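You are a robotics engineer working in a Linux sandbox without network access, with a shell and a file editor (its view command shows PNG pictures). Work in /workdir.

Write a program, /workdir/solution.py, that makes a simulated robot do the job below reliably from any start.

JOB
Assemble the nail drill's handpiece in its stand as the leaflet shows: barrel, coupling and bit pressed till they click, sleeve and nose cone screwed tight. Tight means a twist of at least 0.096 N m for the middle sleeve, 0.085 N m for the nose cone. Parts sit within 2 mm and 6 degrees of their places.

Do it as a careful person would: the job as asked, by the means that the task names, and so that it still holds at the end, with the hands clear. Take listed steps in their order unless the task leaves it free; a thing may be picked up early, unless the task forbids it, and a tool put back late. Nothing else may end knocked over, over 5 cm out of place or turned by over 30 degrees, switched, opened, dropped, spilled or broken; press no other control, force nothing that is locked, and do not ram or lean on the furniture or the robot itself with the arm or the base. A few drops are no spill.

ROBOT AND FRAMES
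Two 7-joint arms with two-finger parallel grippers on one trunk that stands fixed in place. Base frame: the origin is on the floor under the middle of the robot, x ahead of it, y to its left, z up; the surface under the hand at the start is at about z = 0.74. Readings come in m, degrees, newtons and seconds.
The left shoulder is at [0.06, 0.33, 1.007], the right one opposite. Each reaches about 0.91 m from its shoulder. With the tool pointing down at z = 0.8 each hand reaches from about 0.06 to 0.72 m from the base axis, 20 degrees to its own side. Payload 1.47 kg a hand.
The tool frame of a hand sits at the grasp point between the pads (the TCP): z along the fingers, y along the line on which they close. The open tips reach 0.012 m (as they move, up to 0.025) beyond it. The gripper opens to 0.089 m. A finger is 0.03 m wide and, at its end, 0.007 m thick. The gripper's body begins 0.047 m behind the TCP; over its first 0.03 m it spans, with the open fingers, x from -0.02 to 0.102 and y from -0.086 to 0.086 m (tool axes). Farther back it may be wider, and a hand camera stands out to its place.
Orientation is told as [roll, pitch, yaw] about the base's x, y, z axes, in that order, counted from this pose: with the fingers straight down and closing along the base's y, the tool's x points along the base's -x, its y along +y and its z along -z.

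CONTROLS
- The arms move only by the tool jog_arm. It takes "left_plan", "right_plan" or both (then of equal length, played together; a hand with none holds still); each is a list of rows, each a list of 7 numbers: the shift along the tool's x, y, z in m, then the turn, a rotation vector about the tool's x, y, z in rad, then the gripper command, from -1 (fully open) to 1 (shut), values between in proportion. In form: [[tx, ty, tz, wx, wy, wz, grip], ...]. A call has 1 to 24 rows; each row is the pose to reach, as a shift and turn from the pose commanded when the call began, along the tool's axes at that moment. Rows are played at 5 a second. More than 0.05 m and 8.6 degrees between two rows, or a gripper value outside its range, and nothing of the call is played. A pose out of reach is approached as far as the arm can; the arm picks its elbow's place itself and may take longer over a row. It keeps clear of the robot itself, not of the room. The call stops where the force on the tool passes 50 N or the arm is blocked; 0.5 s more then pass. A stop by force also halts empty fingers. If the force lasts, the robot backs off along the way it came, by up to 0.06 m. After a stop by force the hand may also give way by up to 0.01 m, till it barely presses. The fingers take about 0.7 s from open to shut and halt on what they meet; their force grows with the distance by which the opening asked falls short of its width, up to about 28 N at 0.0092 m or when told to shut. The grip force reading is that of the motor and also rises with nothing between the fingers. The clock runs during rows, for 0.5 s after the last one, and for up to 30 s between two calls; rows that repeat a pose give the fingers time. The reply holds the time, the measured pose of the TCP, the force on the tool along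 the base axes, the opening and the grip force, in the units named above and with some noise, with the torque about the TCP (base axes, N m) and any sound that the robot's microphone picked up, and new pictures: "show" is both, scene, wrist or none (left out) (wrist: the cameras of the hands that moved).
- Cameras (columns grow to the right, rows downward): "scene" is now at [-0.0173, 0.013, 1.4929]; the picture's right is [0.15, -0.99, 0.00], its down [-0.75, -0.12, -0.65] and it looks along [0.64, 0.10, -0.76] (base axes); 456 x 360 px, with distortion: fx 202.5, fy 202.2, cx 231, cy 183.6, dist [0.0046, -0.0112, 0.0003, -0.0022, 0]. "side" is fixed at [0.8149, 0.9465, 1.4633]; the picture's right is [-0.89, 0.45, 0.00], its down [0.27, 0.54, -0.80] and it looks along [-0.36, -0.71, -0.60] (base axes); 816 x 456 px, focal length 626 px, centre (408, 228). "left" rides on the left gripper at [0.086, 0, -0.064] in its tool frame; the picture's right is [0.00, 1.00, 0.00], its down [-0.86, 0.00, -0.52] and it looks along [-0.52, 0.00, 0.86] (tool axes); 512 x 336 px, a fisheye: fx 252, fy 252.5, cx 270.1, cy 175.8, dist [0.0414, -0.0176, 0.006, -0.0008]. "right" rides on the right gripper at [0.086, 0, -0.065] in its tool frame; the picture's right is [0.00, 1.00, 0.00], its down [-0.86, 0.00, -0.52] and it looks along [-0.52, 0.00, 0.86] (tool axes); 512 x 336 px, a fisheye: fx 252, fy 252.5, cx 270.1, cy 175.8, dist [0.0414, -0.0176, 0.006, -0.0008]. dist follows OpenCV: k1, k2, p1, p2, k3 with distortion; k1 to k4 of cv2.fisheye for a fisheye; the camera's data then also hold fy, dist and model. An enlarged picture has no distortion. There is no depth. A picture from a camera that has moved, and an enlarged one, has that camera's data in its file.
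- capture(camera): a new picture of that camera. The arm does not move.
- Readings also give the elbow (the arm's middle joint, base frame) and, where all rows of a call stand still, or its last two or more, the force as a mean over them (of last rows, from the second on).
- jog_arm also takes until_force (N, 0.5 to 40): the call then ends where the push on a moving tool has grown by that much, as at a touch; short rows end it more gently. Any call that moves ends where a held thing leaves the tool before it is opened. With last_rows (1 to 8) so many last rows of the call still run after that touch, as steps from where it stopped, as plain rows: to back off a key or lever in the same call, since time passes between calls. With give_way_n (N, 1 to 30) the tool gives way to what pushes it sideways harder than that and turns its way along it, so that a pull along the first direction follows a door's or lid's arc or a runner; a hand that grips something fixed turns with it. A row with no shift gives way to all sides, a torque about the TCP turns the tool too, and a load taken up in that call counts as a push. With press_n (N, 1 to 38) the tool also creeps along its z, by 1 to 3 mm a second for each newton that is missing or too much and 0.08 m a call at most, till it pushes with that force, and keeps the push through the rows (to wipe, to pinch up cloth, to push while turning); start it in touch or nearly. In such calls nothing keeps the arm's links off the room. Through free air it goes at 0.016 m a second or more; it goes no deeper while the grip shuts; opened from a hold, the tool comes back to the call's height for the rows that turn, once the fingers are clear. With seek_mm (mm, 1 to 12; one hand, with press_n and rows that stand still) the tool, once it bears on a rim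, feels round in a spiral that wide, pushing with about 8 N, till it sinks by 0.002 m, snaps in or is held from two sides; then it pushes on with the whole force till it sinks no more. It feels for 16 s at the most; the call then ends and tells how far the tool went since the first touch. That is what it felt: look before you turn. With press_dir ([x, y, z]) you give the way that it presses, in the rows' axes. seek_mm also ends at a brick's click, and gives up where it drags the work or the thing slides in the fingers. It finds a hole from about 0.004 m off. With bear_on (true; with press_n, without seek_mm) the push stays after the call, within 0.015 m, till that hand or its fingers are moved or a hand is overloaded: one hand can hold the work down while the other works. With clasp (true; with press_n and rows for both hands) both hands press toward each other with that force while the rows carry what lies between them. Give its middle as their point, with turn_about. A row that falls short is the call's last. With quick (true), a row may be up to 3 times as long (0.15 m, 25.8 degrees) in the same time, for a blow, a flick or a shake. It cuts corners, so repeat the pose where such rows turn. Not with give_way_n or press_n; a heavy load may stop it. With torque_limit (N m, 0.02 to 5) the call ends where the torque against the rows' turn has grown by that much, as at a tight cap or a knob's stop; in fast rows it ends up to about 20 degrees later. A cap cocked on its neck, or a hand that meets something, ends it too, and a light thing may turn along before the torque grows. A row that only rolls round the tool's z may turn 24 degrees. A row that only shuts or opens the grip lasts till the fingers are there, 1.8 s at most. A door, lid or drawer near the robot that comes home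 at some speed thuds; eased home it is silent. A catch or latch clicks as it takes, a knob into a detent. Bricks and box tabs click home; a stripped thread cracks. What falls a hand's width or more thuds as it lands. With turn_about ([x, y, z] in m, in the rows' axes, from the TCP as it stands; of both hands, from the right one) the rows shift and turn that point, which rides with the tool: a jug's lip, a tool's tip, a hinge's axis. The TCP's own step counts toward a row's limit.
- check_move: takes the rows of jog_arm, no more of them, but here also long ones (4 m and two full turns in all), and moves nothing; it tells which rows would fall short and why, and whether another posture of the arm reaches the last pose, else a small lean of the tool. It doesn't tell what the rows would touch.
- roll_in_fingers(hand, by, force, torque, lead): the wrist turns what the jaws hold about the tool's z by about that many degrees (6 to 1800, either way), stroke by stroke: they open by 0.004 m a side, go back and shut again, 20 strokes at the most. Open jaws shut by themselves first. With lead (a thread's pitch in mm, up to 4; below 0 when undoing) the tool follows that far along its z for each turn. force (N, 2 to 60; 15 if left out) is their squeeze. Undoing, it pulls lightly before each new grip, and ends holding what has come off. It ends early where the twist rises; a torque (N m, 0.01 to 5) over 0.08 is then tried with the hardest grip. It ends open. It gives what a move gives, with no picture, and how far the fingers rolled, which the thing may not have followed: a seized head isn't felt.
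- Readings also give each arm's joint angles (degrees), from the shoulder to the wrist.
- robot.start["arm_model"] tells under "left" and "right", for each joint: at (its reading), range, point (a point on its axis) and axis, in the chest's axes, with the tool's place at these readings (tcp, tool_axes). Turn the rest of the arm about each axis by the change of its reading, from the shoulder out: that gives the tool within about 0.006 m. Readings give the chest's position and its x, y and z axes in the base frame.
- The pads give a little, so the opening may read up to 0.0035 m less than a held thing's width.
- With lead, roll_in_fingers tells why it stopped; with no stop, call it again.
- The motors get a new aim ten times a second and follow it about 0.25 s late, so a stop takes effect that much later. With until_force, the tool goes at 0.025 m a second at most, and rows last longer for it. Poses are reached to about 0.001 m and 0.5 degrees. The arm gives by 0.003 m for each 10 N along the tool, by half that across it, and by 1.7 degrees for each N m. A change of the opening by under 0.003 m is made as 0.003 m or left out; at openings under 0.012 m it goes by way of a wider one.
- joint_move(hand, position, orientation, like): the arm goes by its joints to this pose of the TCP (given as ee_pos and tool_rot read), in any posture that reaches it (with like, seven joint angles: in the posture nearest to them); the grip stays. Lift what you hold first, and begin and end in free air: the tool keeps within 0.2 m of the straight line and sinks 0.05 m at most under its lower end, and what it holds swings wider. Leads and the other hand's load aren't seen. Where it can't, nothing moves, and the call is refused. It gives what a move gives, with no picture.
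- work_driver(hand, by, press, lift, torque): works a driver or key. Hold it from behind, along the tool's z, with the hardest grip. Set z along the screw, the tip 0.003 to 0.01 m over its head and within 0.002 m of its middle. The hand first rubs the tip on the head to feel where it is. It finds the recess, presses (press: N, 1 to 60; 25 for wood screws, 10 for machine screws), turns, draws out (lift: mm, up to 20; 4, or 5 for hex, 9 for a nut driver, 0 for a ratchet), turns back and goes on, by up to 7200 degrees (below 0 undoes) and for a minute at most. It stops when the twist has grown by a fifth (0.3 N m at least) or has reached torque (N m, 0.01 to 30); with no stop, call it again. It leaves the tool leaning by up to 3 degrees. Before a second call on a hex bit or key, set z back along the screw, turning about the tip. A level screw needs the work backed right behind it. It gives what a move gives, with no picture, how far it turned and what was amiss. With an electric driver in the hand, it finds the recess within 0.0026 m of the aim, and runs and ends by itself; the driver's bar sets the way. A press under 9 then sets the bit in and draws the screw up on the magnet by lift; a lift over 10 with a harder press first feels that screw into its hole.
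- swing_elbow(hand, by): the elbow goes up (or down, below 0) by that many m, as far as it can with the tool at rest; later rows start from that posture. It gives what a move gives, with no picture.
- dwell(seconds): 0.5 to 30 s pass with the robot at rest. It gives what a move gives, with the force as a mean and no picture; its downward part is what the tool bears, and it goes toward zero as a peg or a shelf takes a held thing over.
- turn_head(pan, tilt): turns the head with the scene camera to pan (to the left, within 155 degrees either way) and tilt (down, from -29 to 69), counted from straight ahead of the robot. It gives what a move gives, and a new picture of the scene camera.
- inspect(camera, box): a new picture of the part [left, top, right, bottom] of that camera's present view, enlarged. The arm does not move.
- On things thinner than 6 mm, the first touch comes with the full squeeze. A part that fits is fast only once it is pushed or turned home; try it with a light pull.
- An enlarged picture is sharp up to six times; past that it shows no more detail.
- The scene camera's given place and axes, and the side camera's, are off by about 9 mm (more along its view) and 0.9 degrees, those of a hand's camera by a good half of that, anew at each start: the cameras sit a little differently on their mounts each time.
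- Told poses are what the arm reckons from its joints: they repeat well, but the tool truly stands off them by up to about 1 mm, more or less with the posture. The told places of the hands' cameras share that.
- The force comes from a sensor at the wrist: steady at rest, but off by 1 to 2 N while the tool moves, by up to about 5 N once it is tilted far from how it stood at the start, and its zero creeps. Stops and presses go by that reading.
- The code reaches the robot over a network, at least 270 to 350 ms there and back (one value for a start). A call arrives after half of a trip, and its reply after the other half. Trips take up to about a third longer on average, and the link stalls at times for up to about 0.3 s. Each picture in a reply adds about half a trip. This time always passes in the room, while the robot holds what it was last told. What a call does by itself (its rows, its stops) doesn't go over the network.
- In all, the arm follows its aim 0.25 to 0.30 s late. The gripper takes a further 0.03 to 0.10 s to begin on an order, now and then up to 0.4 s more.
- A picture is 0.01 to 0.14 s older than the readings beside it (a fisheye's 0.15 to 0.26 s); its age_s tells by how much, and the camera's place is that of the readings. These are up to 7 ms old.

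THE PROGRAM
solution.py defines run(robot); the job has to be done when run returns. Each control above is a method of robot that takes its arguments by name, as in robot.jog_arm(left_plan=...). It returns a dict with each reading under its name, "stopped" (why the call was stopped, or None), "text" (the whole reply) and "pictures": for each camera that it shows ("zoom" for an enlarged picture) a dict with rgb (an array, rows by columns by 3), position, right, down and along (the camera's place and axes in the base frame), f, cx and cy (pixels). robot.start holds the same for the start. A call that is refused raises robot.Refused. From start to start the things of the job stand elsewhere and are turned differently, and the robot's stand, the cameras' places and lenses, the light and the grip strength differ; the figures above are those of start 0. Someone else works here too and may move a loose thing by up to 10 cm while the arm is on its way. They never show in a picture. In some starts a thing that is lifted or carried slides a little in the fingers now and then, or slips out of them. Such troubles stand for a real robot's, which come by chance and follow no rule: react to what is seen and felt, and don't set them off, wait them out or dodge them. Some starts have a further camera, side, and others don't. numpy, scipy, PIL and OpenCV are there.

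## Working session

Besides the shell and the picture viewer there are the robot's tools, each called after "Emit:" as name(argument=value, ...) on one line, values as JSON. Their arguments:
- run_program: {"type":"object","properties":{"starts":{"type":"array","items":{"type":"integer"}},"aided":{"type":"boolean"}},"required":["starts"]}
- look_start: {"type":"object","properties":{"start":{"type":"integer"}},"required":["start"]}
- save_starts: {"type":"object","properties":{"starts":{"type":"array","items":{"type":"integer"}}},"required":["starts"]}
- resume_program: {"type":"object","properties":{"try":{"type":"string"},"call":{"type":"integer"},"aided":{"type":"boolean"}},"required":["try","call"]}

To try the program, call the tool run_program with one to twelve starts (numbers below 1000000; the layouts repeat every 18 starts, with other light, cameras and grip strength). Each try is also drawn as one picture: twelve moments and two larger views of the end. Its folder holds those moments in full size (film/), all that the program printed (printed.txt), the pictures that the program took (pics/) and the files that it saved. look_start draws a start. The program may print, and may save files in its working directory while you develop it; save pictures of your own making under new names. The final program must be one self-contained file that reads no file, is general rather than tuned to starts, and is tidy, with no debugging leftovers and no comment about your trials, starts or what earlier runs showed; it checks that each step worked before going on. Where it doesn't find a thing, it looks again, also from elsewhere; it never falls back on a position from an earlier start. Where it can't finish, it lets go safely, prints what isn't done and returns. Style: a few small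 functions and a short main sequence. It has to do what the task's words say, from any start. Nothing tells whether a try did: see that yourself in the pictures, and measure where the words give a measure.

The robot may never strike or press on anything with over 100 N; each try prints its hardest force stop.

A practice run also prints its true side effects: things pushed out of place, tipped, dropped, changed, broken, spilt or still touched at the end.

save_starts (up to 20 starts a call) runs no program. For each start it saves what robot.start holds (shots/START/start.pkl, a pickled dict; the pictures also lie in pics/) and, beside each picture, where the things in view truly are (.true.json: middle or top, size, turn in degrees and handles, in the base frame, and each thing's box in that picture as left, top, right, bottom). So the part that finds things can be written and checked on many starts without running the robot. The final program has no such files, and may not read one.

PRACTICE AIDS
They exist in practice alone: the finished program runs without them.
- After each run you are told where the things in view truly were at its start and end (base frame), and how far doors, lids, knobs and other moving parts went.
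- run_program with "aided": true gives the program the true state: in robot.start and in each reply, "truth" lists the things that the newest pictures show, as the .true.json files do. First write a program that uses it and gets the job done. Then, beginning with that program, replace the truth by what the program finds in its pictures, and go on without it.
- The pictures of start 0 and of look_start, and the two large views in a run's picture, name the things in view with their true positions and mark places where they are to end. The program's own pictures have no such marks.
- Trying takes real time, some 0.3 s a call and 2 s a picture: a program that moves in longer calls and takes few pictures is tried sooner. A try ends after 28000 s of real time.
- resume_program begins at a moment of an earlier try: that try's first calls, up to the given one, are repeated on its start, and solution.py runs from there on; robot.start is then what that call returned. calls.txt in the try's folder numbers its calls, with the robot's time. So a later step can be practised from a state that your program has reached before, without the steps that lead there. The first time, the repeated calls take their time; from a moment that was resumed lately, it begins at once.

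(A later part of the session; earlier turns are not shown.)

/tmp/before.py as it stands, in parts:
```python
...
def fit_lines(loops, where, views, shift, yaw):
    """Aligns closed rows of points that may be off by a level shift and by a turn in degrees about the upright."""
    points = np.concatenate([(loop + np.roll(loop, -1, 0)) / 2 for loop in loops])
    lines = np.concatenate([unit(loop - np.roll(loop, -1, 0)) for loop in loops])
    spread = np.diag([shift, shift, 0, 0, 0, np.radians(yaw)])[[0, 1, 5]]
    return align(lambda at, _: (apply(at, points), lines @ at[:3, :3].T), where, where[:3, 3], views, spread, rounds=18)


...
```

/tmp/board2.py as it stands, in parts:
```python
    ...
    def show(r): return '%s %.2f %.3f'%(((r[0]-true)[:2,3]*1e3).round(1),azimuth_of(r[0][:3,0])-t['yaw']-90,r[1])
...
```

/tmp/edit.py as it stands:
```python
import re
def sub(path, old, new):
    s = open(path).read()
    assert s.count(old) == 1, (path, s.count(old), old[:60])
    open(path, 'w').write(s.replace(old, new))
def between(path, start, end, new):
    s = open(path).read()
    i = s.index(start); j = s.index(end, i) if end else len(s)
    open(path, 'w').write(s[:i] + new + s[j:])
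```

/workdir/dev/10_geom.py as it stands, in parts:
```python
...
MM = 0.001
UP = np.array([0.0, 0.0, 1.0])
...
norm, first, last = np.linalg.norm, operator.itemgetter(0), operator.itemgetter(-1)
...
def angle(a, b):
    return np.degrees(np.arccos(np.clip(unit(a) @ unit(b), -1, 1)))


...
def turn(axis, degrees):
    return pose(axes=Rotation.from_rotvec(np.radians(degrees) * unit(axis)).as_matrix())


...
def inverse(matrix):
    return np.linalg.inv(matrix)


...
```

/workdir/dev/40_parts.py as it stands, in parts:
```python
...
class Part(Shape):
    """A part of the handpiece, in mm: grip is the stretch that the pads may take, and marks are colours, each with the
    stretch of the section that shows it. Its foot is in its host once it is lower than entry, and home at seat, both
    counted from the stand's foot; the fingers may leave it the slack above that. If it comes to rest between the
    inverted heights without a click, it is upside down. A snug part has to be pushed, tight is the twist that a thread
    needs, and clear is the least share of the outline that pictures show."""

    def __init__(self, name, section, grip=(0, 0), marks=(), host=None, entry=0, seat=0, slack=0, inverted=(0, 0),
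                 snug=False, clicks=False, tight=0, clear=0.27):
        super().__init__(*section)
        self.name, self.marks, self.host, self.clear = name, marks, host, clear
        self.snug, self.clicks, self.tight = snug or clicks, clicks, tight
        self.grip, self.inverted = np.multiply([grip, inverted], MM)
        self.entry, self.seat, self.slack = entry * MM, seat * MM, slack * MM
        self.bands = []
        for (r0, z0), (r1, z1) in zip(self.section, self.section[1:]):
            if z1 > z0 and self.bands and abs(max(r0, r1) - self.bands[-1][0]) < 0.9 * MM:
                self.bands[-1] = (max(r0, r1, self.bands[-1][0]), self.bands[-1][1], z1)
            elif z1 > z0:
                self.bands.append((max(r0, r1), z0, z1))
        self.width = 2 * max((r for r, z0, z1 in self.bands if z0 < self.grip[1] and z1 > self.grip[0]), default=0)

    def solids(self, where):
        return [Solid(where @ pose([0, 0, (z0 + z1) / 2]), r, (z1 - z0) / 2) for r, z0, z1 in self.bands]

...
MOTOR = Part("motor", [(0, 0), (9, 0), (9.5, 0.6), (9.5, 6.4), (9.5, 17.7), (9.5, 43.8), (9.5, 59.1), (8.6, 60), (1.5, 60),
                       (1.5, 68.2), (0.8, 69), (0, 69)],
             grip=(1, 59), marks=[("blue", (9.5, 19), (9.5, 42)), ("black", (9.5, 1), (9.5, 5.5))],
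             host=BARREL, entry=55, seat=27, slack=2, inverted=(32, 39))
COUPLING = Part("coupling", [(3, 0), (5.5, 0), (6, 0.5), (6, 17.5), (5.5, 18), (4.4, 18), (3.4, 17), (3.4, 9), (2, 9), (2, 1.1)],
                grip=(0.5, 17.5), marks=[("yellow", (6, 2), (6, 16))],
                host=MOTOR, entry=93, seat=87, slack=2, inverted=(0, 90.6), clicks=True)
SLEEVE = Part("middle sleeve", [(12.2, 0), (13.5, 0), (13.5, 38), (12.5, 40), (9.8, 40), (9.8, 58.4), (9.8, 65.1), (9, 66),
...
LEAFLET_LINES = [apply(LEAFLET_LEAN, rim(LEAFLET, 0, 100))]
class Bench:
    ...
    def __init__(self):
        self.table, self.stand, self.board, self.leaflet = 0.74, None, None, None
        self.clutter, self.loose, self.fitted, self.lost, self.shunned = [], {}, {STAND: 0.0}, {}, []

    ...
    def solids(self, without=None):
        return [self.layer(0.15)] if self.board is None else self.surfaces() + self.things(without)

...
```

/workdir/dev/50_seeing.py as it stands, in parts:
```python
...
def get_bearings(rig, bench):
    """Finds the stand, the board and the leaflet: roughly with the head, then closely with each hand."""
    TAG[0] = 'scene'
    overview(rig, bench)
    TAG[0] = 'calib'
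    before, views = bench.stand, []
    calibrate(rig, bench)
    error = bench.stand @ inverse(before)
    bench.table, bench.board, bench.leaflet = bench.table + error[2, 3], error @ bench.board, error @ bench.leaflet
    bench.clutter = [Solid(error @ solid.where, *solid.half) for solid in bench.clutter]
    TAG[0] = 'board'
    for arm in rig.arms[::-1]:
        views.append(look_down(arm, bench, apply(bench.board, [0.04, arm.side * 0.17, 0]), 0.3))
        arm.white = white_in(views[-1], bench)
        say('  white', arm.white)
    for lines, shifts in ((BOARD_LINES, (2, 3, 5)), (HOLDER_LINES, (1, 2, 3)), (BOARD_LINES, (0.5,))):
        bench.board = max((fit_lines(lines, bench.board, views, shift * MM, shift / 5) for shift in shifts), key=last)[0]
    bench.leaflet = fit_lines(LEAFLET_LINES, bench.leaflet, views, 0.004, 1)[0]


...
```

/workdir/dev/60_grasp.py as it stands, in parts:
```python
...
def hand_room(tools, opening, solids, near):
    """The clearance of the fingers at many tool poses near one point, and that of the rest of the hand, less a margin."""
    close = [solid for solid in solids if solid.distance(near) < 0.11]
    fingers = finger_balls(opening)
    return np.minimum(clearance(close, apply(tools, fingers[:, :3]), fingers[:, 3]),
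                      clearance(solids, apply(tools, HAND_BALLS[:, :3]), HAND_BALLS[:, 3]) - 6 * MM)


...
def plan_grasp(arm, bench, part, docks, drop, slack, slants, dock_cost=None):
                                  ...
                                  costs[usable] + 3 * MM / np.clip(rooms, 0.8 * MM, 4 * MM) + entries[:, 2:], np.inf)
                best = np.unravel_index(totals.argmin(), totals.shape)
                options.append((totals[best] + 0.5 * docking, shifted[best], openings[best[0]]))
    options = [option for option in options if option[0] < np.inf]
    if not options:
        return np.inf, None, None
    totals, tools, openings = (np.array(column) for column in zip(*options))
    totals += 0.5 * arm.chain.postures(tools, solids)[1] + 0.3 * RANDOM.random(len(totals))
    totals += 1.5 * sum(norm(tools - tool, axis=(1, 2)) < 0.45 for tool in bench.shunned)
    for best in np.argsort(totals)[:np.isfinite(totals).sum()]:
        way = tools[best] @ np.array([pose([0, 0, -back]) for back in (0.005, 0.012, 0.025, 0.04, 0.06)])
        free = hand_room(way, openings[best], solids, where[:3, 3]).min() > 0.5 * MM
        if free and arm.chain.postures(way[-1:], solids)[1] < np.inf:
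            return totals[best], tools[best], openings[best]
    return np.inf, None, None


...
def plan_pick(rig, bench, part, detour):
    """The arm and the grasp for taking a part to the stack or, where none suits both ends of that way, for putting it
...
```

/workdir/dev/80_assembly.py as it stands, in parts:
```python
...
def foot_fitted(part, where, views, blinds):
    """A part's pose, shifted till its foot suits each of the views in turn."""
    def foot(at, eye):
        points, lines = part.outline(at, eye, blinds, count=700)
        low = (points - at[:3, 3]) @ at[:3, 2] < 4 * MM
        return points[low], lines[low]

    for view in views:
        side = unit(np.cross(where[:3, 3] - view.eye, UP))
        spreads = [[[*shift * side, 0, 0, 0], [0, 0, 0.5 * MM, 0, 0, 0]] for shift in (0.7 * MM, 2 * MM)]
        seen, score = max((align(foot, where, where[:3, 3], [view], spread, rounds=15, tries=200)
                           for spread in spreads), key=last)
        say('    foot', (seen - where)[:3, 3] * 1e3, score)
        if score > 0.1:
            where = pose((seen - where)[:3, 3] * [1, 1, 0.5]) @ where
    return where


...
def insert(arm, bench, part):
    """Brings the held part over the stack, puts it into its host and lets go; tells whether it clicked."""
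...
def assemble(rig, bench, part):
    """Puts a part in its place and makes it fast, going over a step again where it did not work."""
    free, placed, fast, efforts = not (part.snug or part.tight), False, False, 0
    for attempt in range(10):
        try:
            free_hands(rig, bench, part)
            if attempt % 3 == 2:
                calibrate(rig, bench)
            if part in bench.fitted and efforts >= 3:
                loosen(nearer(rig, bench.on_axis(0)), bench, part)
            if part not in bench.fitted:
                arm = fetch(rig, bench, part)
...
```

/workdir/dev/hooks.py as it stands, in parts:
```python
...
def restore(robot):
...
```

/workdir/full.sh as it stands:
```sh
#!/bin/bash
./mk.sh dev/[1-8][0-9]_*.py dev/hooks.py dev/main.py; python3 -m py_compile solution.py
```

```bash
cd /workdir; python3 - <<'E'
import sys; sys.path.insert(0,'/tmp')
from edit import *
sub('dev/50_seeing.py',"    bench.leaflet = fit_lines(LEAFLET_LINES, bench.leaflet, views, 0.004, 1)[0]\n","    bench.leaflet = max((fit_lines(LEAFLET_LINES, bench.leaflet, views, shift * MM, 1) for shift in (3, 4, 6, 9)), key=last)[0]\n")
A='dev/80_assembly.py'
sub(A,'''    """A part's pose, shifted till its foot suits each of the views in turn."""''','''    """A part's pose, shifted till its foot suits each of the views in turn. A match far off is a finger's edge."""''')
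sub(A,"        if score > 0.1:\n","        if score > 0.1 and norm((seen - where)[:2, 3]) < part.radius / 4:\n")
sub(A,"    for attempt in range(10):","    for attempt in range(15):")
sub('dev/60_grasp.py',"totals += 1.5 * sum(","totals += 2.5 * sum(")
E
cat > /tmp/pl.py <<'E'
exec(open('/workdir/dev/off.py').read())
exec(open('/workdir/dev/hooks.py').read())
def say(*a): pass
for d in sorted(glob.glob('/workdir/runs/04[06]_start*')+glob.glob('/workdir/runs/034_start*'))[int(sys.argv[1])::2]:
    STATE=open(glob.glob(d+'/cp_*done_motor*')[0]).read()
    out=[]
    for slack in (2,-2):
        rig,bench,_=restore(None); COUPLING.slack=slack*MM
        if COUPLING not in bench.loose: continue
        try:
            arm,g,docks=plan_pick(rig,bench,COUPLING,6); rel=inverse(bench.loose[COUPLING])@g[0]
            room=hand_room(g[0][None],g[1],bench.solids(without=COUPLING),g[0][:3,3])[0]
            out.append('%s %s h%.0f sl%.0f r%.1f'%(arm.name[0],'D' if docks is None else 'S',rel[2,3]*1e3,angle(rel[:3,2],-UP),room*1e3))
        except Trouble: out.append('none')
    print(d[-3:],int(d[-3:])%18,' -> '.join(out),flush=True)
E
(timeout 560 python3 /tmp/pl.py 0 > /tmp/o0 & timeout 560 python3 /tmp/pl.py 1 > /tmp/o1; wait); cat /tmp/o0 /tmp/o1 | sort -k2n
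```

```text
108 0 l S h21 sl90 r3.2 -> l S h21 sl90 r3.2
126 0 l S h21 sl90 r3.4 -> l S h21 sl90 r3.4
144 0 l S h21 sl90 r3.4 -> l S h21 sl90 r3.4
109 1 l S h17 sl105 r1.7 -> l S h17 sl105 r1.7
127 1 l S h16 sl105 r1.4 -> l S h16 sl105 r1.4
145 1 r D h15 sl90 r1.1 -> l S h17 sl105 r1.3
110 2 l D h37 sl0 r2.7 -> l D h37 sl0 r2.8
128 2 l D h37 sl0 r2.6 -> l D h37 sl0 r2.6
146 2 l D h37 sl0 r2.7 -> l D h37 sl0 r2.7
111 3 l D h21 sl90 r3.3 -> l D h22 sl90 r3.3
129 3 l D h21 sl90 r3.3 -> l D h22 sl90 r3.3
147 3 l D h21 sl90 r3.4 -> l D h22 sl90 r3.4
112 4 l S h0 sl90 r3.6 -> l S h0 sl90 r3.6
130 4 l S h-1 sl90 r3.7 -> l S h-1 sl90 r3.7
148 4 l S h-2 sl90 r4.4 -> l S h-2 sl90 r4.4
113 5 l D h20 sl80 r1.3 -> l D h21 sl80 r1.3
131 5 l D h20 sl80 r1.3 -> r D h21 sl80 r1.3
149 5 l D h20 sl80 r1.3 -> r D h21 sl80 r1.3
114 6 l S h21 sl90 r3.7 -> l S h21 sl90 r3.7
150 6 l S h21 sl90 r3.5 -> l S h21 sl90 r3.5
115 7 l S h-4 sl90 r1.8 -> l S h-4 sl90 r1.8
151 7 l D h21 sl90 r2.4 -> l D h21 sl90 r2.4
116 8 l D h15 sl90 r1.9 -> l D h19 sl90 r1.9
152 8 l D h16 sl90 r2.8 -> l D h20 sl90 r2.7
117 9 l D h21 sl90 r3.3 -> l D h22 sl90 r3.3
153 9 l D h21 sl90 r3.3 -> l D h22 sl90 r3.3
118 10 l D h23 sl90 r2.1 -> l D h23 sl90 r2.1
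154 10 l D h25 sl90 r1.6 -> l D h25 sl90 r1.6
119 11 l S h1 sl90 r3.4 -> l S h1 sl90 r3.4
155 11 l S h1 sl90 r3.6 -> l S h1 sl90 r3.6
120 12 l D h21 sl90 r3.4 -> l D h22 sl90 r3.4
121 13 l D h21 sl90 r3.3 -> l D h22 sl90 r3.3
122 14 l D h21 sl90 r1.3 -> l D h21 sl90 r1.3
123 15 r D h15 sl90 r2.3 -> r D h20 sl90 r2.2
124 16 l D h21 sl90 r2.3 -> l D h22 sl90 r2.3
125 17 l D h15 sl90 r2.8 -> l D h21 sl90 r1.3
```

```bash
cd /workdir; python3 - <<'E'
import sys; sys.path.insert(0,'/tmp')
from edit import *
P='dev/40_parts.py'
sub(P,"host=MOTOR, entry=93, seat=87, slack=2,","host=MOTOR, entry=93, seat=87, slack=-2,")
between(P,'''    counted from the stand's foot; the fingers''','''    def __init__(self, name, section''','''    counted from the stand's foot; the fingers may leave it the slack above that, and a negative one keeps its foot in
    sight below them. If it comes to rest between the inverted heights without a click, it is upside down. A snug part has
    to be pushed, tight is the twist that a thread needs, and clear is the least share of the outline that pictures show."""

''')
E
./full.sh; cp -r dev old/dev_047
```

```text
(no output)
```

Emit:
run_program(starts=[156,157,158,159,160,161,163,167,169,170,179,181], aided=true)

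```text
start 156: the program ran to its end; ended at 1774 s after 777 calls; force stops 0; side effects: none; picture: runs/047_start156/film.png
truly, at the start (base frame, m): handpiece stand middle [0.684, -0.054, 0.772], turned -165.0 degrees; drill motor middle [0.789, 0.231, 0.774], turned 155.0 degrees; ball bearing middle [0.692, -0.15, 0.76], turned -90.0 degrees; chuck spindle middle [0.692, -0.215, 0.777], turned -90.0 degrees; lock ring middle [0.612, -0.159, 0.758], turned 58.0 degrees; handpiece barrel middle [0.587, 0.156, 0.762], turned 79.0 degrees; shaft coupling middle [0.667, 0.149, 0.755], turned -108.0 degrees; middle sleeve middle [0.767, 0.091, 0.754], turned 2.0 degrees; nose cone middle [0.529, -0.196, 0.754], turned -28.0 degrees; carbide barrel bit middle [0.606, -0.25, 0.769], turned -90.0 degrees; handpiece lesson board middle [0.642, -0.05, 0.755], turned -90.0 degrees
truly, at the end (base frame, m): handpiece stand middle [0.684, -0.054, 0.772], turned -165.0 degrees; drill motor middle [0.684, -0.054, 0.813], turned 115.0 degrees; ball bearing middle [0.685, -0.054, 0.886], turned -37.0 degrees; chuck spindle middle [0.684, -0.054, 0.88], turned -54.0 degrees; lock ring middle [0.685, -0.054, 0.868], turned 11.0 degrees; handpiece barrel middle [0.684, -0.054, 0.797], turned 7.0 degrees; shaft coupling middle [0.684, -0.054, 0.848], turned 90.0 degrees; middle sleeve middle [0.685, -0.054, 0.852], turned -95.0 degrees; nose cone middle [0.685, -0.054, 0.892], turned -68.0 degrees; carbide barrel bit middle [0.684, -0.054, 0.915], turned 162.0 degrees
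Trouble: the barrel was not made out in the fingers.
Trouble: a part slipped out of the fingers.
The handpiece is assembled.

start 157: the program ran to its end; ended at 1443 s after 603 calls; force stops 0; side effects: none; picture: runs/047_start157/film.png
truly, at the start (base frame, m): handpiece stand middle [0.691, 0.126, 0.772], turned -162.0 degrees; drill motor middle [0.631, 0.298, 0.783], turned -26.0 degrees; ball bearing middle [0.692, 0.0, 0.76], turned -90.0 degrees; chuck spindle middle [0.692, -0.065, 0.777], turned -90.0 degrees; lock ring middle [0.66, -0.127, 0.758], turned -177.0 degrees; handpiece barrel middle [0.722, 0.491, 0.753], turned 62.0 degrees; shaft coupling middle [0.644, 0.027, 0.755], turned -167.0 degrees; middle sleeve middle [0.739, -0.072, 0.762], turned 59.0 degrees; nose cone middle [0.555, 0.192, 0.763], turned 178.0 degrees; carbide barrel bit middle [0.606, -0.1, 0.769], turned -90.0 degrees; handpiece lesson board middle [0.642, 0.1, 0.755], turned -90.0 degrees; pink t-shirt middle [0.749, -0.317, 0.784], its own corners (two of the hem, then the upper outer ends) [[0.655, -0.325, 0.743], [0.759, -0.299, 0.742], [0.668, -0.446, 0.752], [0.68, -0.258, 0.741]], the middle of its top edge [0.859, -0.349, 0.745], 12% lying open
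truly, at the end (base frame, m): handpiece stand middle [0.691, 0.126, 0.772], turned -163.0 degrees; drill motor middle [0.691, 0.126, 0.813], turned -104.0 degrees; ball bearing middle [0.691, 0.126, 0.886], turned -86.0 degrees; chuck spindle middle [0.691, 0.126, 0.88], turned -85.0 degrees; lock ring middle [0.691, 0.126, 0.868], turned 164.0 degrees; handpiece barrel middle [0.691, 0.126, 0.797], turned -173.0 degrees; shaft coupling middle [0.691, 0.126, 0.848], turned 129.0 degrees; middle sleeve middle [0.691, 0.126, 0.852], turned 138.0 degrees; nose cone middle [0.691, 0.126, 0.892], turned -75.0 degrees; carbide barrel bit middle [0.691, 0.126, 0.914], turned -104.0 degrees
The handpiece is assembled.

start 158: the program ran to its end; ended at 1392 s after 572 calls; force stops 0; side effects: none; picture: runs/047_start158/film.png
truly, at the start (base frame, m): handpiece stand middle [0.61, 0.105, 0.772], turned -108.0 degrees; drill motor middle [0.589, 0.45, 0.774], turned 92.0 degrees; ball bearing middle [0.642, 0.0, 0.76], turned -90.0 degrees; chuck spindle middle [0.642, -0.065, 0.777], turned -90.0 degrees; lock ring middle [0.621, -0.189, 0.754], turned 39.0 degrees; handpiece barrel middle [0.555, 0.373, 0.762], turned 72.0 degrees; shaft coupling middle [0.707, 0.156, 0.746], turned -46.0 degrees; middle sleeve middle [0.671, 0.22, 0.763], turned 177.0 degrees; nose cone middle [0.515, -0.042, 0.763], turned 28.0 degrees; carbide barrel bit middle [0.556, -0.1, 0.769], turned -90.0 degrees; pink t-shirt middle [0.699, -0.317, 0.784], its own corners (two of the hem, then the upper outer ends) [[0.605, -0.325, 0.743], [0.709, -0.299, 0.742], [0.618, -0.446, 0.752], [0.63, -0.258, 0.741]], the middle of its top edge [0.809, -0.349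, 0.745], 12% lying open; handpiece lesson board middle [0.592, 0.1, 0.755], turned -90.0 degrees
truly, at the end (base frame, m): handpiece stand middle [0.61, 0.105, 0.772], turned -108.0 degrees; drill motor middle [0.609, 0.105, 0.814], turned 64.0 degrees; ball bearing middle [0.609, 0.106, 0.886], turned -110.0 degrees; chuck spindle middle [0.609, 0.106, 0.88], turned -106.0 degrees; lock ring middle [0.609, 0.106, 0.868], turned -141.0 degrees; handpiece barrel middle [0.61, 0.105, 0.797], turned 103.0 degrees; shaft coupling middle [0.609, 0.106, 0.848], turned 109.0 degrees; middle sleeve middle [0.609, 0.106, 0.852], turned 166.0 degrees; nose cone middle [0.609, 0.106, 0.892], turned 34.0 degrees; carbide barrel bit middle [0.608, 0.107, 0.914], turned -98.0 degrees; pink t-shirt middle [0.699, -0.317, 0.784], its own corners (two of the hem, then the upper outer ends) [[0.605, -0.325, 0.743], [0.709, -0.299, 0.742], [0.618, -0.446, 0.752], [0.63, -0.258, 0.741]], the middle of its top edge [0.809, -0.349, 0.745], 12% lying open
The handpiece is assembled.

start 159: the program ran to its end; ended at 1679 s after 708 calls; force stops 0; side effects: none; picture: runs/047_start159/film.png
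truly, at the start (base frame, m): handpiece stand middle [0.598, 0.012, 0.772], turned -90.0 degrees; drill motor middle [0.616, 0.284, 0.783], turned -46.0 degrees; ball bearing middle [0.638, -0.087, 0.76], turned -90.0 degrees; chuck spindle middle [0.638, -0.152, 0.777], turned -90.0 degrees; lock ring middle [0.537, -0.088, 0.758], turned 148.0 degrees; handpiece barrel middle [0.735, 0.268, 0.753], turned 176.0 degrees; shaft coupling middle [0.675, -0.011, 0.755], turned -158.0 degrees; middle sleeve middle [0.724, 0.127, 0.754], turned -145.0 degrees; nose cone middle [0.521, 0.178, 0.763], turned -162.0 degrees; carbide barrel bit middle [0.552, -0.188, 0.769], turned -90.0 degrees; handpiece lesson board middle [0.588, 0.012, 0.755], turned -90.0 degrees; pink t-shirt middle [0.699, -0.417, 0.784], its own corners (two of the hem, then the upper outer ends) [[0.605, -0.425, 0.743], [0.709, -0.399, 0.742], [0.618, -0.546, 0.752], [0.63, -0.358, 0.741]], the middle of its top edge [0.809, -0.449, 0.745], 12% lying open
truly, at the end (base frame, m): handpiece stand middle [0.598, 0.012, 0.772], turned -90.0 degrees; drill motor middle [0.598, 0.012, 0.813], turned -82.0 degrees; ball bearing middle [0.598, 0.012, 0.886], turned -35.0 degrees; chuck spindle middle [0.597, 0.012, 0.88], turned -69.0 degrees; lock ring middle [0.598, 0.013, 0.868], turned 154.0 degrees; handpiece barrel middle [0.598, 0.012, 0.797], turned 124.0 degrees; shaft coupling middle [0.598, 0.012, 0.848], turned -135.0 degrees; middle sleeve middle [0.598, 0.012, 0.852], turned -123.0 degrees; nose cone middle [0.598, 0.012, 0.892], turned 170.0 degrees; carbide barrel bit middle [0.597, 0.012, 0.915], turned 124.0 degrees; pink t-shirt middle [0.699, -0.417, 0.784], its own corners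 (two of the hem, then the upper outer ends) [[0.605, -0.425, 0.743], [0.709, -0.399, 0.742], [0.618, -0.546, 0.752], [0.63, -0.358, 0.741]], the middle of its top edge [0.809, -0.449, 0.745], 12% lying open
Trouble: the barrel is not where it was.
Trouble: the bearing sits askew.
The handpiece is assembled.

start 160: the program ran to its end; ended at 1496 s after 617 calls; force stops 0; side effects: none; picture: runs/047_start160/film.png
truly, at the start (base frame, m): handpiece stand middle [0.602, 0.0, 0.772], turned -90.0 degrees; drill motor middle [0.602, 0.364, 0.774], turned 121.0 degrees; ball bearing middle [0.642, -0.1, 0.76], turned -90.0 degrees; chuck spindle middle [0.642, -0.165, 0.777], turned -90.0 degrees; lock ring middle [0.678, -0.246, 0.758], turned 178.0 degrees; handpiece barrel middle [0.619, 0.268, 0.762], turned -104.0 degrees; shaft coupling middle [0.682, 0.216, 0.755], turned 130.0 degrees; middle sleeve middle [0.707, 0.113, 0.758], turned -33.0 degrees; nose cone middle [0.455, 0.144, 0.751], turned -36.0 degrees; carbide barrel bit middle [0.556, -0.2, 0.769], turned -90.0 degrees; handpiece lesson board middle [0.592, 0.0, 0.755], turned -90.0 degrees
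truly, at the end (base frame, m): handpiece stand middle [0.602, 0.0, 0.772], turned -90.0 degrees; drill motor middle [0.602, 0.0, 0.813], turned 59.0 degrees; ball bearing middle [0.602, 0.0, 0.886], turned -60.0 degrees; chuck spindle middle [0.601, 0.0, 0.879], turned -33.0 degrees; lock ring middle [0.602, 0.0, 0.868], turned -153.0 degrees; handpiece barrel middle [0.602, 0.0, 0.797], turned 77.0 degrees; shaft coupling middle [0.602, 0.0, 0.848], turned 121.0 degrees; middle sleeve middle [0.602, 0.0, 0.852], turned -105.0 degrees; nose cone middle [0.602, 0.0, 0.892], turned 81.0 degrees; carbide barrel bit middle [0.601, 0.0, 0.914], turned -61.0 degrees; pink t-shirt middle [0.699, -0.417, 0.784], its own corners (two of the hem, then the upper outer ends) [[0.605, -0.425, 0.743], [0.709, -0.399, 0.742], [0.618, -0.546, 0.752], [0.63, -0.358, 0.741]], the middle of its top edge [0.809, -0.449, 0.745], 12% lying open
The handpiece is assembled.

start 161: the program ran to its end; ended at 1617 s after 675 calls; force stops 0; side effects: none; picture: runs/047_start161/film.png
truly, at the start (base frame, m): handpiece stand middle [0.671, -0.001, 0.772], turned -90.0 degrees; drill motor middle [0.752, 0.292, 0.774], turned 107.0 degrees; ball bearing middle [0.711, -0.101, 0.76], turned -90.0 degrees; chuck spindle middle [0.711, -0.166, 0.777], turned -90.0 degrees; lock ring middle [0.578, -0.028, 0.758], turned -1.0 degrees; handpiece barrel middle [0.63, 0.242, 0.762], turned -76.0 degrees; shaft coupling middle [0.661, 0.079, 0.755], turned -48.0 degrees; middle sleeve middle [0.674, 0.123, 0.763], turned -88.0 degrees; nose cone middle [0.582, -0.075, 0.763], turned 162.0 degrees; carbide barrel bit middle [0.625, -0.201, 0.769], turned -90.0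 degrees; handpiece lesson board middle [0.661, -0.001, 0.755], turned -90.0 degrees
truly, at the end (base frame, m): handpiece stand middle [0.672, -0.001, 0.772], turned -90.0 degrees; drill motor middle [0.672, -0.001, 0.813], turned 107.0 degrees; ball bearing middle [0.672, -0.001, 0.886], turned -82.0 degrees; chuck spindle middle [0.672, -0.001, 0.879], turned -67.0 degrees; lock ring middle [0.671, -0.001, 0.868], turned 6.0 degrees; handpiece barrel middle [0.672, -0.001, 0.797], turned 103.0 degrees; shaft coupling middle [0.672, -0.001, 0.848], turned 74.0 degrees; middle sleeve middle [0.672, -0.001, 0.852], turned 147.0 degrees; nose cone middle [0.672, -0.001, 0.892], turned -169.0 degrees; carbide barrel bit middle [0.672, -0.001, 0.914], turned -80.0 degrees
Trouble: a part slipped out of the fingers.
Trouble: the fingers missed the bearing.
The handpiece is assembled.

start 163: the program ran to its end; ended at 1559 s after 636 calls; force stops 0; side effects: none; picture: runs/047_start163/film.png
truly, at the start (base frame, m): handpiece stand middle [0.663, -0.071, 0.772], turned 0.0 degrees; drill motor middle [0.687, 0.243, 0.774], turned 158.0 degrees; ball bearing middle [0.652, -0.153, 0.76], turned -90.0 degrees; chuck spindle middle [0.652, -0.218, 0.777], turned -90.0 degrees; lock ring middle [0.52, -0.078, 0.758], turned -144.0 degrees; handpiece barrel middle [0.638, 0.285, 0.753], turned 66.0 degrees; shaft coupling middle [0.73, 0.013, 0.746], turned 35.0 degrees; middle sleeve middle [0.609, 0.057, 0.763], turned -47.0 degrees; nose cone middle [0.435, -0.159, 0.751], turned -82.0 degrees; pink t-shirt middle [0.699, -0.467, 0.784], its own corners (two of the hem, then the upper outer ends) [[0.605, -0.475, 0.743], [0.709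, -0.449, 0.742], [0.618, -0.596, 0.752], [0.63, -0.408, 0.741]], the middle of its top edge [0.809, -0.499, 0.745], 12% lying open; handpiece lesson board middle [0.603, -0.053, 0.755], turned -90.0 degrees
truly, at the end (base frame, m): handpiece stand middle [0.664, -0.071, 0.772], turned 0.0 degrees; drill motor middle [0.664, -0.071, 0.813], turned 180.0 degrees; ball bearing middle [0.664, -0.071, 0.886], turned -85.0 degrees; chuck spindle middle [0.664, -0.071, 0.88], turned -68.0 degrees; lock ring middle [0.664, -0.071, 0.868], turned 114.0 degrees; handpiece barrel middle [0.664, -0.071, 0.797], turned 130.0 degrees; shaft coupling middle [0.664, -0.071, 0.848], turned 69.0 degrees; middle sleeve middle [0.664, -0.071, 0.852], turned -126.0 degrees; nose cone middle [0.664, -0.071, 0.892], turned 129.0 degrees; carbide barrel bit middle [0.664, -0.071, 0.914], turned 117.0 degrees; pink t-shirt middle [0.699, -0.467, 0.784], its own corners (two of the hem, then the upper outer ends) [[0.605, -0.475, 0.743], [0.709, -0.449, 0.742], [0.618, -0.596, 0.752], [0.63, -0.408, 0.741]], the middle of its top edge [0.809, -0.499, 0.745], 12% lying open
The handpiece is assembled.

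start 167: the program ran to its end; ended at 1705 s after 712 calls; force stops 0; side effects: none; picture: runs/047_start167/film.png
truly, at the start (base frame, m): handpiece stand middle [0.618, 0.033, 0.772], turned 17.0 degrees; drill motor middle [0.548, 0.19, 0.783], turned 145.0 degrees; ball bearing middle [0.643, -0.099, 0.76], turned -89.0 degrees; chuck spindle middle [0.643, -0.164, 0.777], turned -90.0 degrees; lock ring middle [0.639, -0.276, 0.758], turned 98.0 degrees; handpiece barrel middle [0.79, 0.264, 0.753], turned -10.0 degrees; shaft coupling middle [0.588, -0.075, 0.755], turned 174.0 degrees; middle sleeve middle [0.679, 0.172, 0.763], turned -73.0 degrees; nose cone middle [0.572, -0.169, 0.763], turned 165.0 degrees; carbide barrel bit middle [0.559, -0.199, 0.769], turned -89.0 degrees; handpiece lesson board middle [0.592, 0.001, 0.755], turned -90.0 degrees; pink t-shirt middle [0.699, -0.417, 0.784], its own corners (two of the hem, then the upper outer ends) [[0.605, -0.425, 0.743], [0.709, -0.399, 0.742], [0.618, -0.546, 0.752], [0.63, -0.358, 0.741]], the middle of its top edge [0.809, -0.449, 0.745], 12% lying open
truly, at the end (base frame, m): handpiece stand middle [0.618, 0.033, 0.772], turned 17.0 degrees; drill motor middle [0.618, 0.033, 0.813], turned 164.0 degrees; ball bearing middle [0.618, 0.032, 0.886], turned -70.0 degrees; chuck spindle middle [0.618, 0.032, 0.88], turned -74.0 degrees; lock ring middle [0.618, 0.032, 0.868], turned 154.0 degrees; handpiece barrel middle [0.618, 0.033, 0.797], turned 75.0 degrees; shaft coupling middle [0.618, 0.033, 0.848], turned 109.0 degrees; middle sleeve middle [0.618, 0.033, 0.852], turned -139.0 degrees; nose cone middle [0.618, 0.032, 0.892], turned -177.0 degrees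; carbide barrel bit middle [0.618, 0.032, 0.914], turned -56.0 degrees; pink t-shirt middle [0.699, -0.417, 0.784], its own corners (two of the hem, then the upper outer ends) [[0.605, -0.425, 0.743], [0.709, -0.399, 0.742], [0.618, -0.546, 0.752], [0.63, -0.358, 0.741]], the middle of its top edge [0.809, -0.449, 0.745], 12% lying open
Trouble: a part slipped out of the fingers.
Trouble: a part slipped out of the fingers.
The handpiece is assembled.

start 169: the program ran to its end; ended at 1697 s after 701 calls; force stops 0; side effects: none; picture: runs/047_start169/film.png
truly, at the start (base frame, m): handpiece stand middle [0.602, 0.05, 0.772], turned -90.0 degrees; drill motor middle [0.542, 0.307, 0.783], turned 3.0 degrees; ball bearing middle [0.642, -0.05, 0.76], turned -90.0 degrees; chuck spindle middle [0.642, -0.115, 0.777], turned -90.0 degrees; lock ring middle [0.535, -0.12, 0.758], turned 6.0 degrees; handpiece barrel middle [0.658, 0.351, 0.753], turned 13.0 degrees; shaft coupling middle [0.707, 0.149, 0.746], turned -95.0 degrees; middle sleeve middle [0.618, 0.241, 0.763], turned -86.0 degrees; nose cone middle [0.577, 0.19, 0.763], turned -147.0 degrees; carbide barrel bit middle [0.556, -0.15, 0.769], turned -90.0 degrees; handpiece lesson board middle [0.592, 0.05, 0.755], turned -90.0 degrees
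truly, at the end (base frame, m): handpiece stand middle [0.602, 0.05, 0.772], turned -90.0 degrees; drill motor middle [0.602, 0.05, 0.813], turned -61.0 degrees; ball bearing middle [0.601, 0.05, 0.886], turned 8.0 degrees; chuck spindle middle [0.601, 0.05, 0.88], turned -96.0 degrees; lock ring middle [0.601, 0.05, 0.868], turned 22.0 degrees; handpiece barrel middle [0.602, 0.05, 0.797], turned 120.0 degrees; shaft coupling middle [0.601, 0.05, 0.848], turned 62.0 degrees; middle sleeve middle [0.601, 0.05, 0.852], turned 164.0 degrees; nose cone middle [0.601, 0.05, 0.892], turned 30.0 degrees; carbide barrel bit middle [0.601, 0.05, 0.914], turned -43.0 degrees; pink t-shirt middle [0.699, -0.367, 0.784], its own corners (two of the hem, then the upper outer ends) [[0.605, -0.375, 0.743], [0.709, -0.349, 0.742], [0.618, -0.496, 0.752], [0.63, -0.308, 0.741]], the middle of its top edge [0.809, -0.399, 0.745], 12% lying open
Trouble: a part slipped out of the fingers.
Trouble: a part slipped out of the fingers.
The handpiece is assembled.

start 170: the program ran to its end; ended at 1490 s after 622 calls; force stops 0; side effects: none; picture: runs/047_start170/film.png
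truly, at the start (base frame, m): handpiece stand middle [0.652, 0.05, 0.772], turned -90.0 degrees; drill motor middle [0.769, 0.372, 0.774], turned -132.0 degrees; ball bearing middle [0.692, -0.05, 0.76], turned -90.0 degrees; chuck spindle middle [0.692, -0.115, 0.777], turned -90.0 degrees; lock ring middle [0.591, -0.098, 0.758], turned 143.0 degrees; handpiece barrel middle [0.637, 0.328, 0.762], turned -111.0 degrees; shaft coupling middle [0.649, -0.055, 0.755], turned -65.0 degrees; middle sleeve middle [0.649, 0.17, 0.763], turned -39.0 degrees; nose cone middle [0.608, -0.043, 0.763], turned 113.0 degrees; carbide barrel bit middle [0.606, -0.15, 0.769], turned -90.0 degrees; handpiece lesson board middle [0.642, 0.05, 0.755], turned -90.0 degrees; pink t-shirt middle [0.749, -0.367, 0.784], its own corners (two of the hem, then the upper outer ends) [[0.655, -0.375, 0.743], [0.759, -0.349, 0.742], [0.668, -0.496, 0.752], [0.68, -0.308, 0.741]], the middle of its top edge [0.859, -0.399, 0.745], 12% lying open
truly, at the end (base frame, m): handpiece stand middle [0.653, 0.05, 0.772], turned -90.0 degrees; drill motor middle [0.652, 0.05, 0.813], turned -166.0 degrees; ball bearing middle [0.652, 0.05, 0.886], turned -116.0 degrees; chuck spindle middle [0.652, 0.05, 0.879], turned -68.0 degrees; lock ring middle [0.652, 0.05, 0.868], turned 116.0 degrees; handpiece barrel middle [0.653, 0.05, 0.797], turned 83.0 degrees; shaft coupling middle [0.652, 0.05, 0.848], turned 82.0 degrees; middle sleeve middle [0.652, 0.05, 0.852], turned -177.0 degrees; nose cone middle [0.652, 0.05, 0.892], turned 123.0 degrees; carbide barrel bit middle [0.652, 0.05, 0.914], turned -46.0 degrees
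Trouble: the fingers missed the lock ring.
The handpiece is assembled.

start 179: the program ran to its end; ended at 1508 s after 638 calls; force stops 0; side effects: none; picture: runs/047_start179/film.png
truly, at the start (base frame, m): handpiece stand middle [0.671, -0.001, 0.772], turned -90.0 degrees; drill motor middle [0.752, 0.292, 0.774], turned 107.0 degrees; ball bearing middle [0.711, -0.101, 0.76], turned -90.0 degrees; chuck spindle middle [0.711, -0.166, 0.777], turned -90.0 degrees; lock ring middle [0.578, -0.028, 0.758], turned -1.0 degrees; handpiece barrel middle [0.63, 0.242, 0.762], turned -76.0 degrees; shaft coupling middle [0.661, 0.079, 0.755], turned -48.0 degrees; middle sleeve middle [0.674, 0.123, 0.763], turned -88.0 degrees; nose cone middle [0.582, -0.075, 0.763], turned 162.0 degrees; carbide barrel bit middle [0.625, -0.201, 0.769], turned -90.0 degrees; handpiece lesson board middle [0.661, -0.001, 0.755], turned -90.0 degrees
truly, at the end (base frame, m): handpiece stand middle [0.671, 0.0, 0.772], turned -90.0 degrees; drill motor middle [0.671, 0.0, 0.813], turned 48.0 degrees; ball bearing middle [0.671, 0.0, 0.886], turned -90.0 degrees; chuck spindle middle [0.671, 0.0, 0.88], turned -44.0 degrees; lock ring middle [0.671, 0.0, 0.868], turned 23.0 degrees; handpiece barrel middle [0.671, 0.0, 0.797], turned -163.0 degrees; shaft coupling middle [0.671, 0.0, 0.848], turned 75.0 degrees; middle sleeve middle [0.671, 0.0, 0.852], turned 160.0 degrees; nose cone middle [0.671, 0.0, 0.892], turned -174.0 degrees; carbide barrel bit middle [0.671, 0.0, 0.914], turned 142.0 degrees
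Trouble: the fingers missed the nose cone.
The handpiece is assembled.

start 181: the program ran to its end; ended at 1633 s after 690 calls; force stops 0; side effects: none; picture: runs/047_start181/film.png
truly, at the start (base frame, m): handpiece stand middle [0.663, -0.071, 0.772], turned 0.0 degrees; drill motor middle [0.687, 0.243, 0.774], turned 158.0 degrees; ball bearing middle [0.652, -0.153, 0.76], turned -90.0 degrees; chuck spindle middle [0.652, -0.218, 0.777], turned -90.0 degrees; lock ring middle [0.52, -0.078, 0.758], turned -144.0 degrees; handpiece barrel middle [0.638, 0.285, 0.753], turned 66.0 degrees; shaft coupling middle [0.73, 0.013, 0.746], turned 35.0 degrees; middle sleeve middle [0.609, 0.057, 0.763], turned -47.0 degrees; nose cone middle [0.435, -0.159, 0.751], turned -82.0 degrees; carbide barrel bit middle [0.566, -0.253, 0.769], turned -90.0 degrees; handpiece lesson board middle [0.603, -0.053, 0.755], turned -90.0 degrees; pink t-shirt middle [0.699, -0.467, 0.784], its own corners (two of the hem, then the upper outer ends) [[0.605, -0.475, 0.743], [0.709, -0.449, 0.742], [0.618, -0.596, 0.752], [0.63, -0.408, 0.741]], the middle of its top edge [0.809, -0.499, 0.745], 12% lying open; leaflet middle [0.858, 0.051, 0.873], turned -95.0 degrees
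truly, at the end (base frame, m): handpiece stand middle [0.663, -0.071, 0.772], turned 0.0 degrees; drill motor middle [0.663, -0.071, 0.813], turned 174.0 degrees; ball bearing middle [0.663, -0.072, 0.886], turned -60.0 degrees; chuck spindle middle [0.663, -0.072, 0.879], turned -102.0 degrees; lock ring middle [0.663, -0.071, 0.868], turned 136.0 degrees; handpiece barrel middle [0.663, -0.071, 0.797], turned 133.0 degrees; shaft coupling middle [0.663, -0.071, 0.848], turned -90.0 degrees; middle sleeve middle [0.663, -0.071, 0.852], turned 136.0 degrees; nose cone middle [0.663, -0.072, 0.892], turned -99.0 degrees; carbide barrel bit middle [0.663, -0.072, 0.914], turned 109.0 degrees; pink t-shirt middle [0.699, -0.467, 0.784], its own corners (two of the hem, then the upper outer ends) [[0.605, -0.475, 0.743], [0.709, -0.449, 0.742], [0.618, -0.596, 0.752], [0.63, -0.408, 0.741]], the middle of its top edge [0.809, -0.499, 0.745], 12% lying open
Trouble: the coupling is upside down.
The handpiece is assembled.
```

```bash
cd /workdir; md5sum solution.py; for s in 170 179 161; do echo == $s; grep -B6 "TROUBLE the fingers missed" runs/047_start$s/out.txt | grep -v "  plan" | cut -c1-170; done; echo == 156; grep -B14 "TROUBLE the barrel was not" runs/047_start156/out.txt | cut -c1-170; echo == 181; grep -B26 "TROUBLE the coupling is ups" runs/047_start181/out.txt | grep -v -E "register|miss |  plan" | cut -c1-170
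```

```text
504b07c057b34f8e1634366ffda3f2ec  solution.py
== 170
2466   grasp right 0.034 [[0.259, -0.001, -0.966], [-0.003, 0.0, 0.032]] direct
2485   last look 0.5484 [0.0203, -0.3242, -1.0319] 0.7024
2492   at grasp [1.0971, 0.2012, -1.8991] [-0.1, 0.4, 3.4]
2495   closed 0.0 22.9 [0.4, 0.4, 0.5]
2499 TROUBLE the fingers missed the lock ring
== 179
2657   grasp left 0.034 [[0.028, -0.257, -0.966], [-0.001, 0.006, 0.031]] direct
2673   last look 0.323 [2.1331, 1.4829, -0.4029] 0.5512
2679   at grasp [-0.2704, -0.7974, -1.0578] [0.2, 0.3, -1.1]
2680   closed 0.0 22.8 [-0.1, 0.3, -1.0]
2683 TROUBLE the fingers missed the nose cone
== 161
2397   grasp right 0.023 [[-0.0, -0.0, -1.0], [0.0, 0.0, 0.028]] direct
2404   last look 0.5606 [0.0794, -0.2308, 0.9948] 0.6693
2409   at grasp [0.3627, -0.0948, -0.026] [0.8, -0.3, 0.3]
2413   #431 jog_arm stopped in row 2 (right hand): the held thing left the tool; the commanded pose is now the measured one
2413   closed 0.0 22.7 [0.4, -0.6, 1.6]
2419 TROUBLE the fingers missed the bearing
== 156
 838   grasp left 0.035 [[-0.187, -0.967, -0.174], [0.004, 0.02, 0.048]] direct
 855   last look 0.524 [-0.0423, -0.4917, 0.3793] 0.1659
 860   at grasp [0.43, 0.0882, -0.0377] [0.1, -0.5, 0.9]
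 862   closed 0.026 27.6 [0.2, -0.7, 1.2]
 870   lifted 0.026 [-0.7, -0.3, -0.2]
 896     register stand 0.5296 [-0.0089, 0.0845, 0.447] 0.2275 from -65 10
 912     register stand 0.5514 [-0.018, -0.014, -0.1158] 0.0442 from -165 10
 912   held [-2.7271, 1.3811, -0.0765] tilt 0.1445 score [0.1, 0.1, 0.11, 0.11] off [-2.5224, 0.8154]
 916     register stand 0.5528 [-0.0109, -0.0063, -0.0671] 0.004 from -165 10
 931     register stand 0.5302 [0.4132, 0.3627, 0.842] 0.3182 from -65 10
 932   held [-3.8333, 10.633, -1.9103] tilt 2.9109 score [0.1, 0.09, 0.14, 0.1] off [-3.8697, 10.0368]
 936     register stand 0.5315 [0.0984, 0.1039, 0.2876] 0.2653 from -65 10
 949     register stand 0.5563 [0.0626, -0.2083, 0.0225] 0.012 from -164 10
 949   held [0.2794, 0.5042, -0.0237] tilt 0.8044 score [0.09, 0.09, 0.08, 0.1] off [0.343, 0.1081]
 951 TROUBLE the barrel was not made out in the fingers
== 181
1296   measured [-0.6053, 0.7755, 27.0149] tilt 0.3951 0.4775
1296    truth motor [0.663, -0.072, 0.813] yaw 176.0 tilt 0 [0.779, 0.848]
1296    truth stand [0.663, -0.071, 0.772] yaw 0.0 tilt 0 [0.749, 0.795]
1296 == checkpoint 254 done motor t 599.9
1300   grasp right 0.021 [[0.137, 0.991, 0.0], [0.0, -0.023, 0.02]] direct
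1317   last look 0.5647 [-0.9797, 1.3007, -0.3565] 0.8284
1323   at grasp [-0.3636, -0.3199, 0.1761] [0.0, 0.0, 0.6]
1327   closed 0.012 27.6 [0.1, 0.2, 0.6]
1334   lifted 0.012 [0.2, 0.1, 0.4]
1385     foot [0.0077, -0.0029, 0.0516] 0.3743
1385     foot [0.005, 0.0138, -0.0244] 0.3689
1385   held [-1.3216, 1.8016, 1.0068] tilt 0.676 score [0.42, 0.42, 0.42, 0.42] off [-1.0023, 1.8212]
1401   poised [-0.6641, 0.0144, 97.5764] [0.2, 0.6, -0.1]
1409   #285 jog_arm stopped in row 10 (right hand): the force on the tool changed by as much as was asked; the commanded pose now lies on the row's line, as far along as 
1409   lowered to [0.2915, 0.5714, 89.5536] [0.1, 0.2, 1.1]
1409    truth coupling [0.664, -0.071, 0.851] yaw 77.0 tilt 179 [0.842, 0.86]
1409 TROUBLE the coupling is upside down
```

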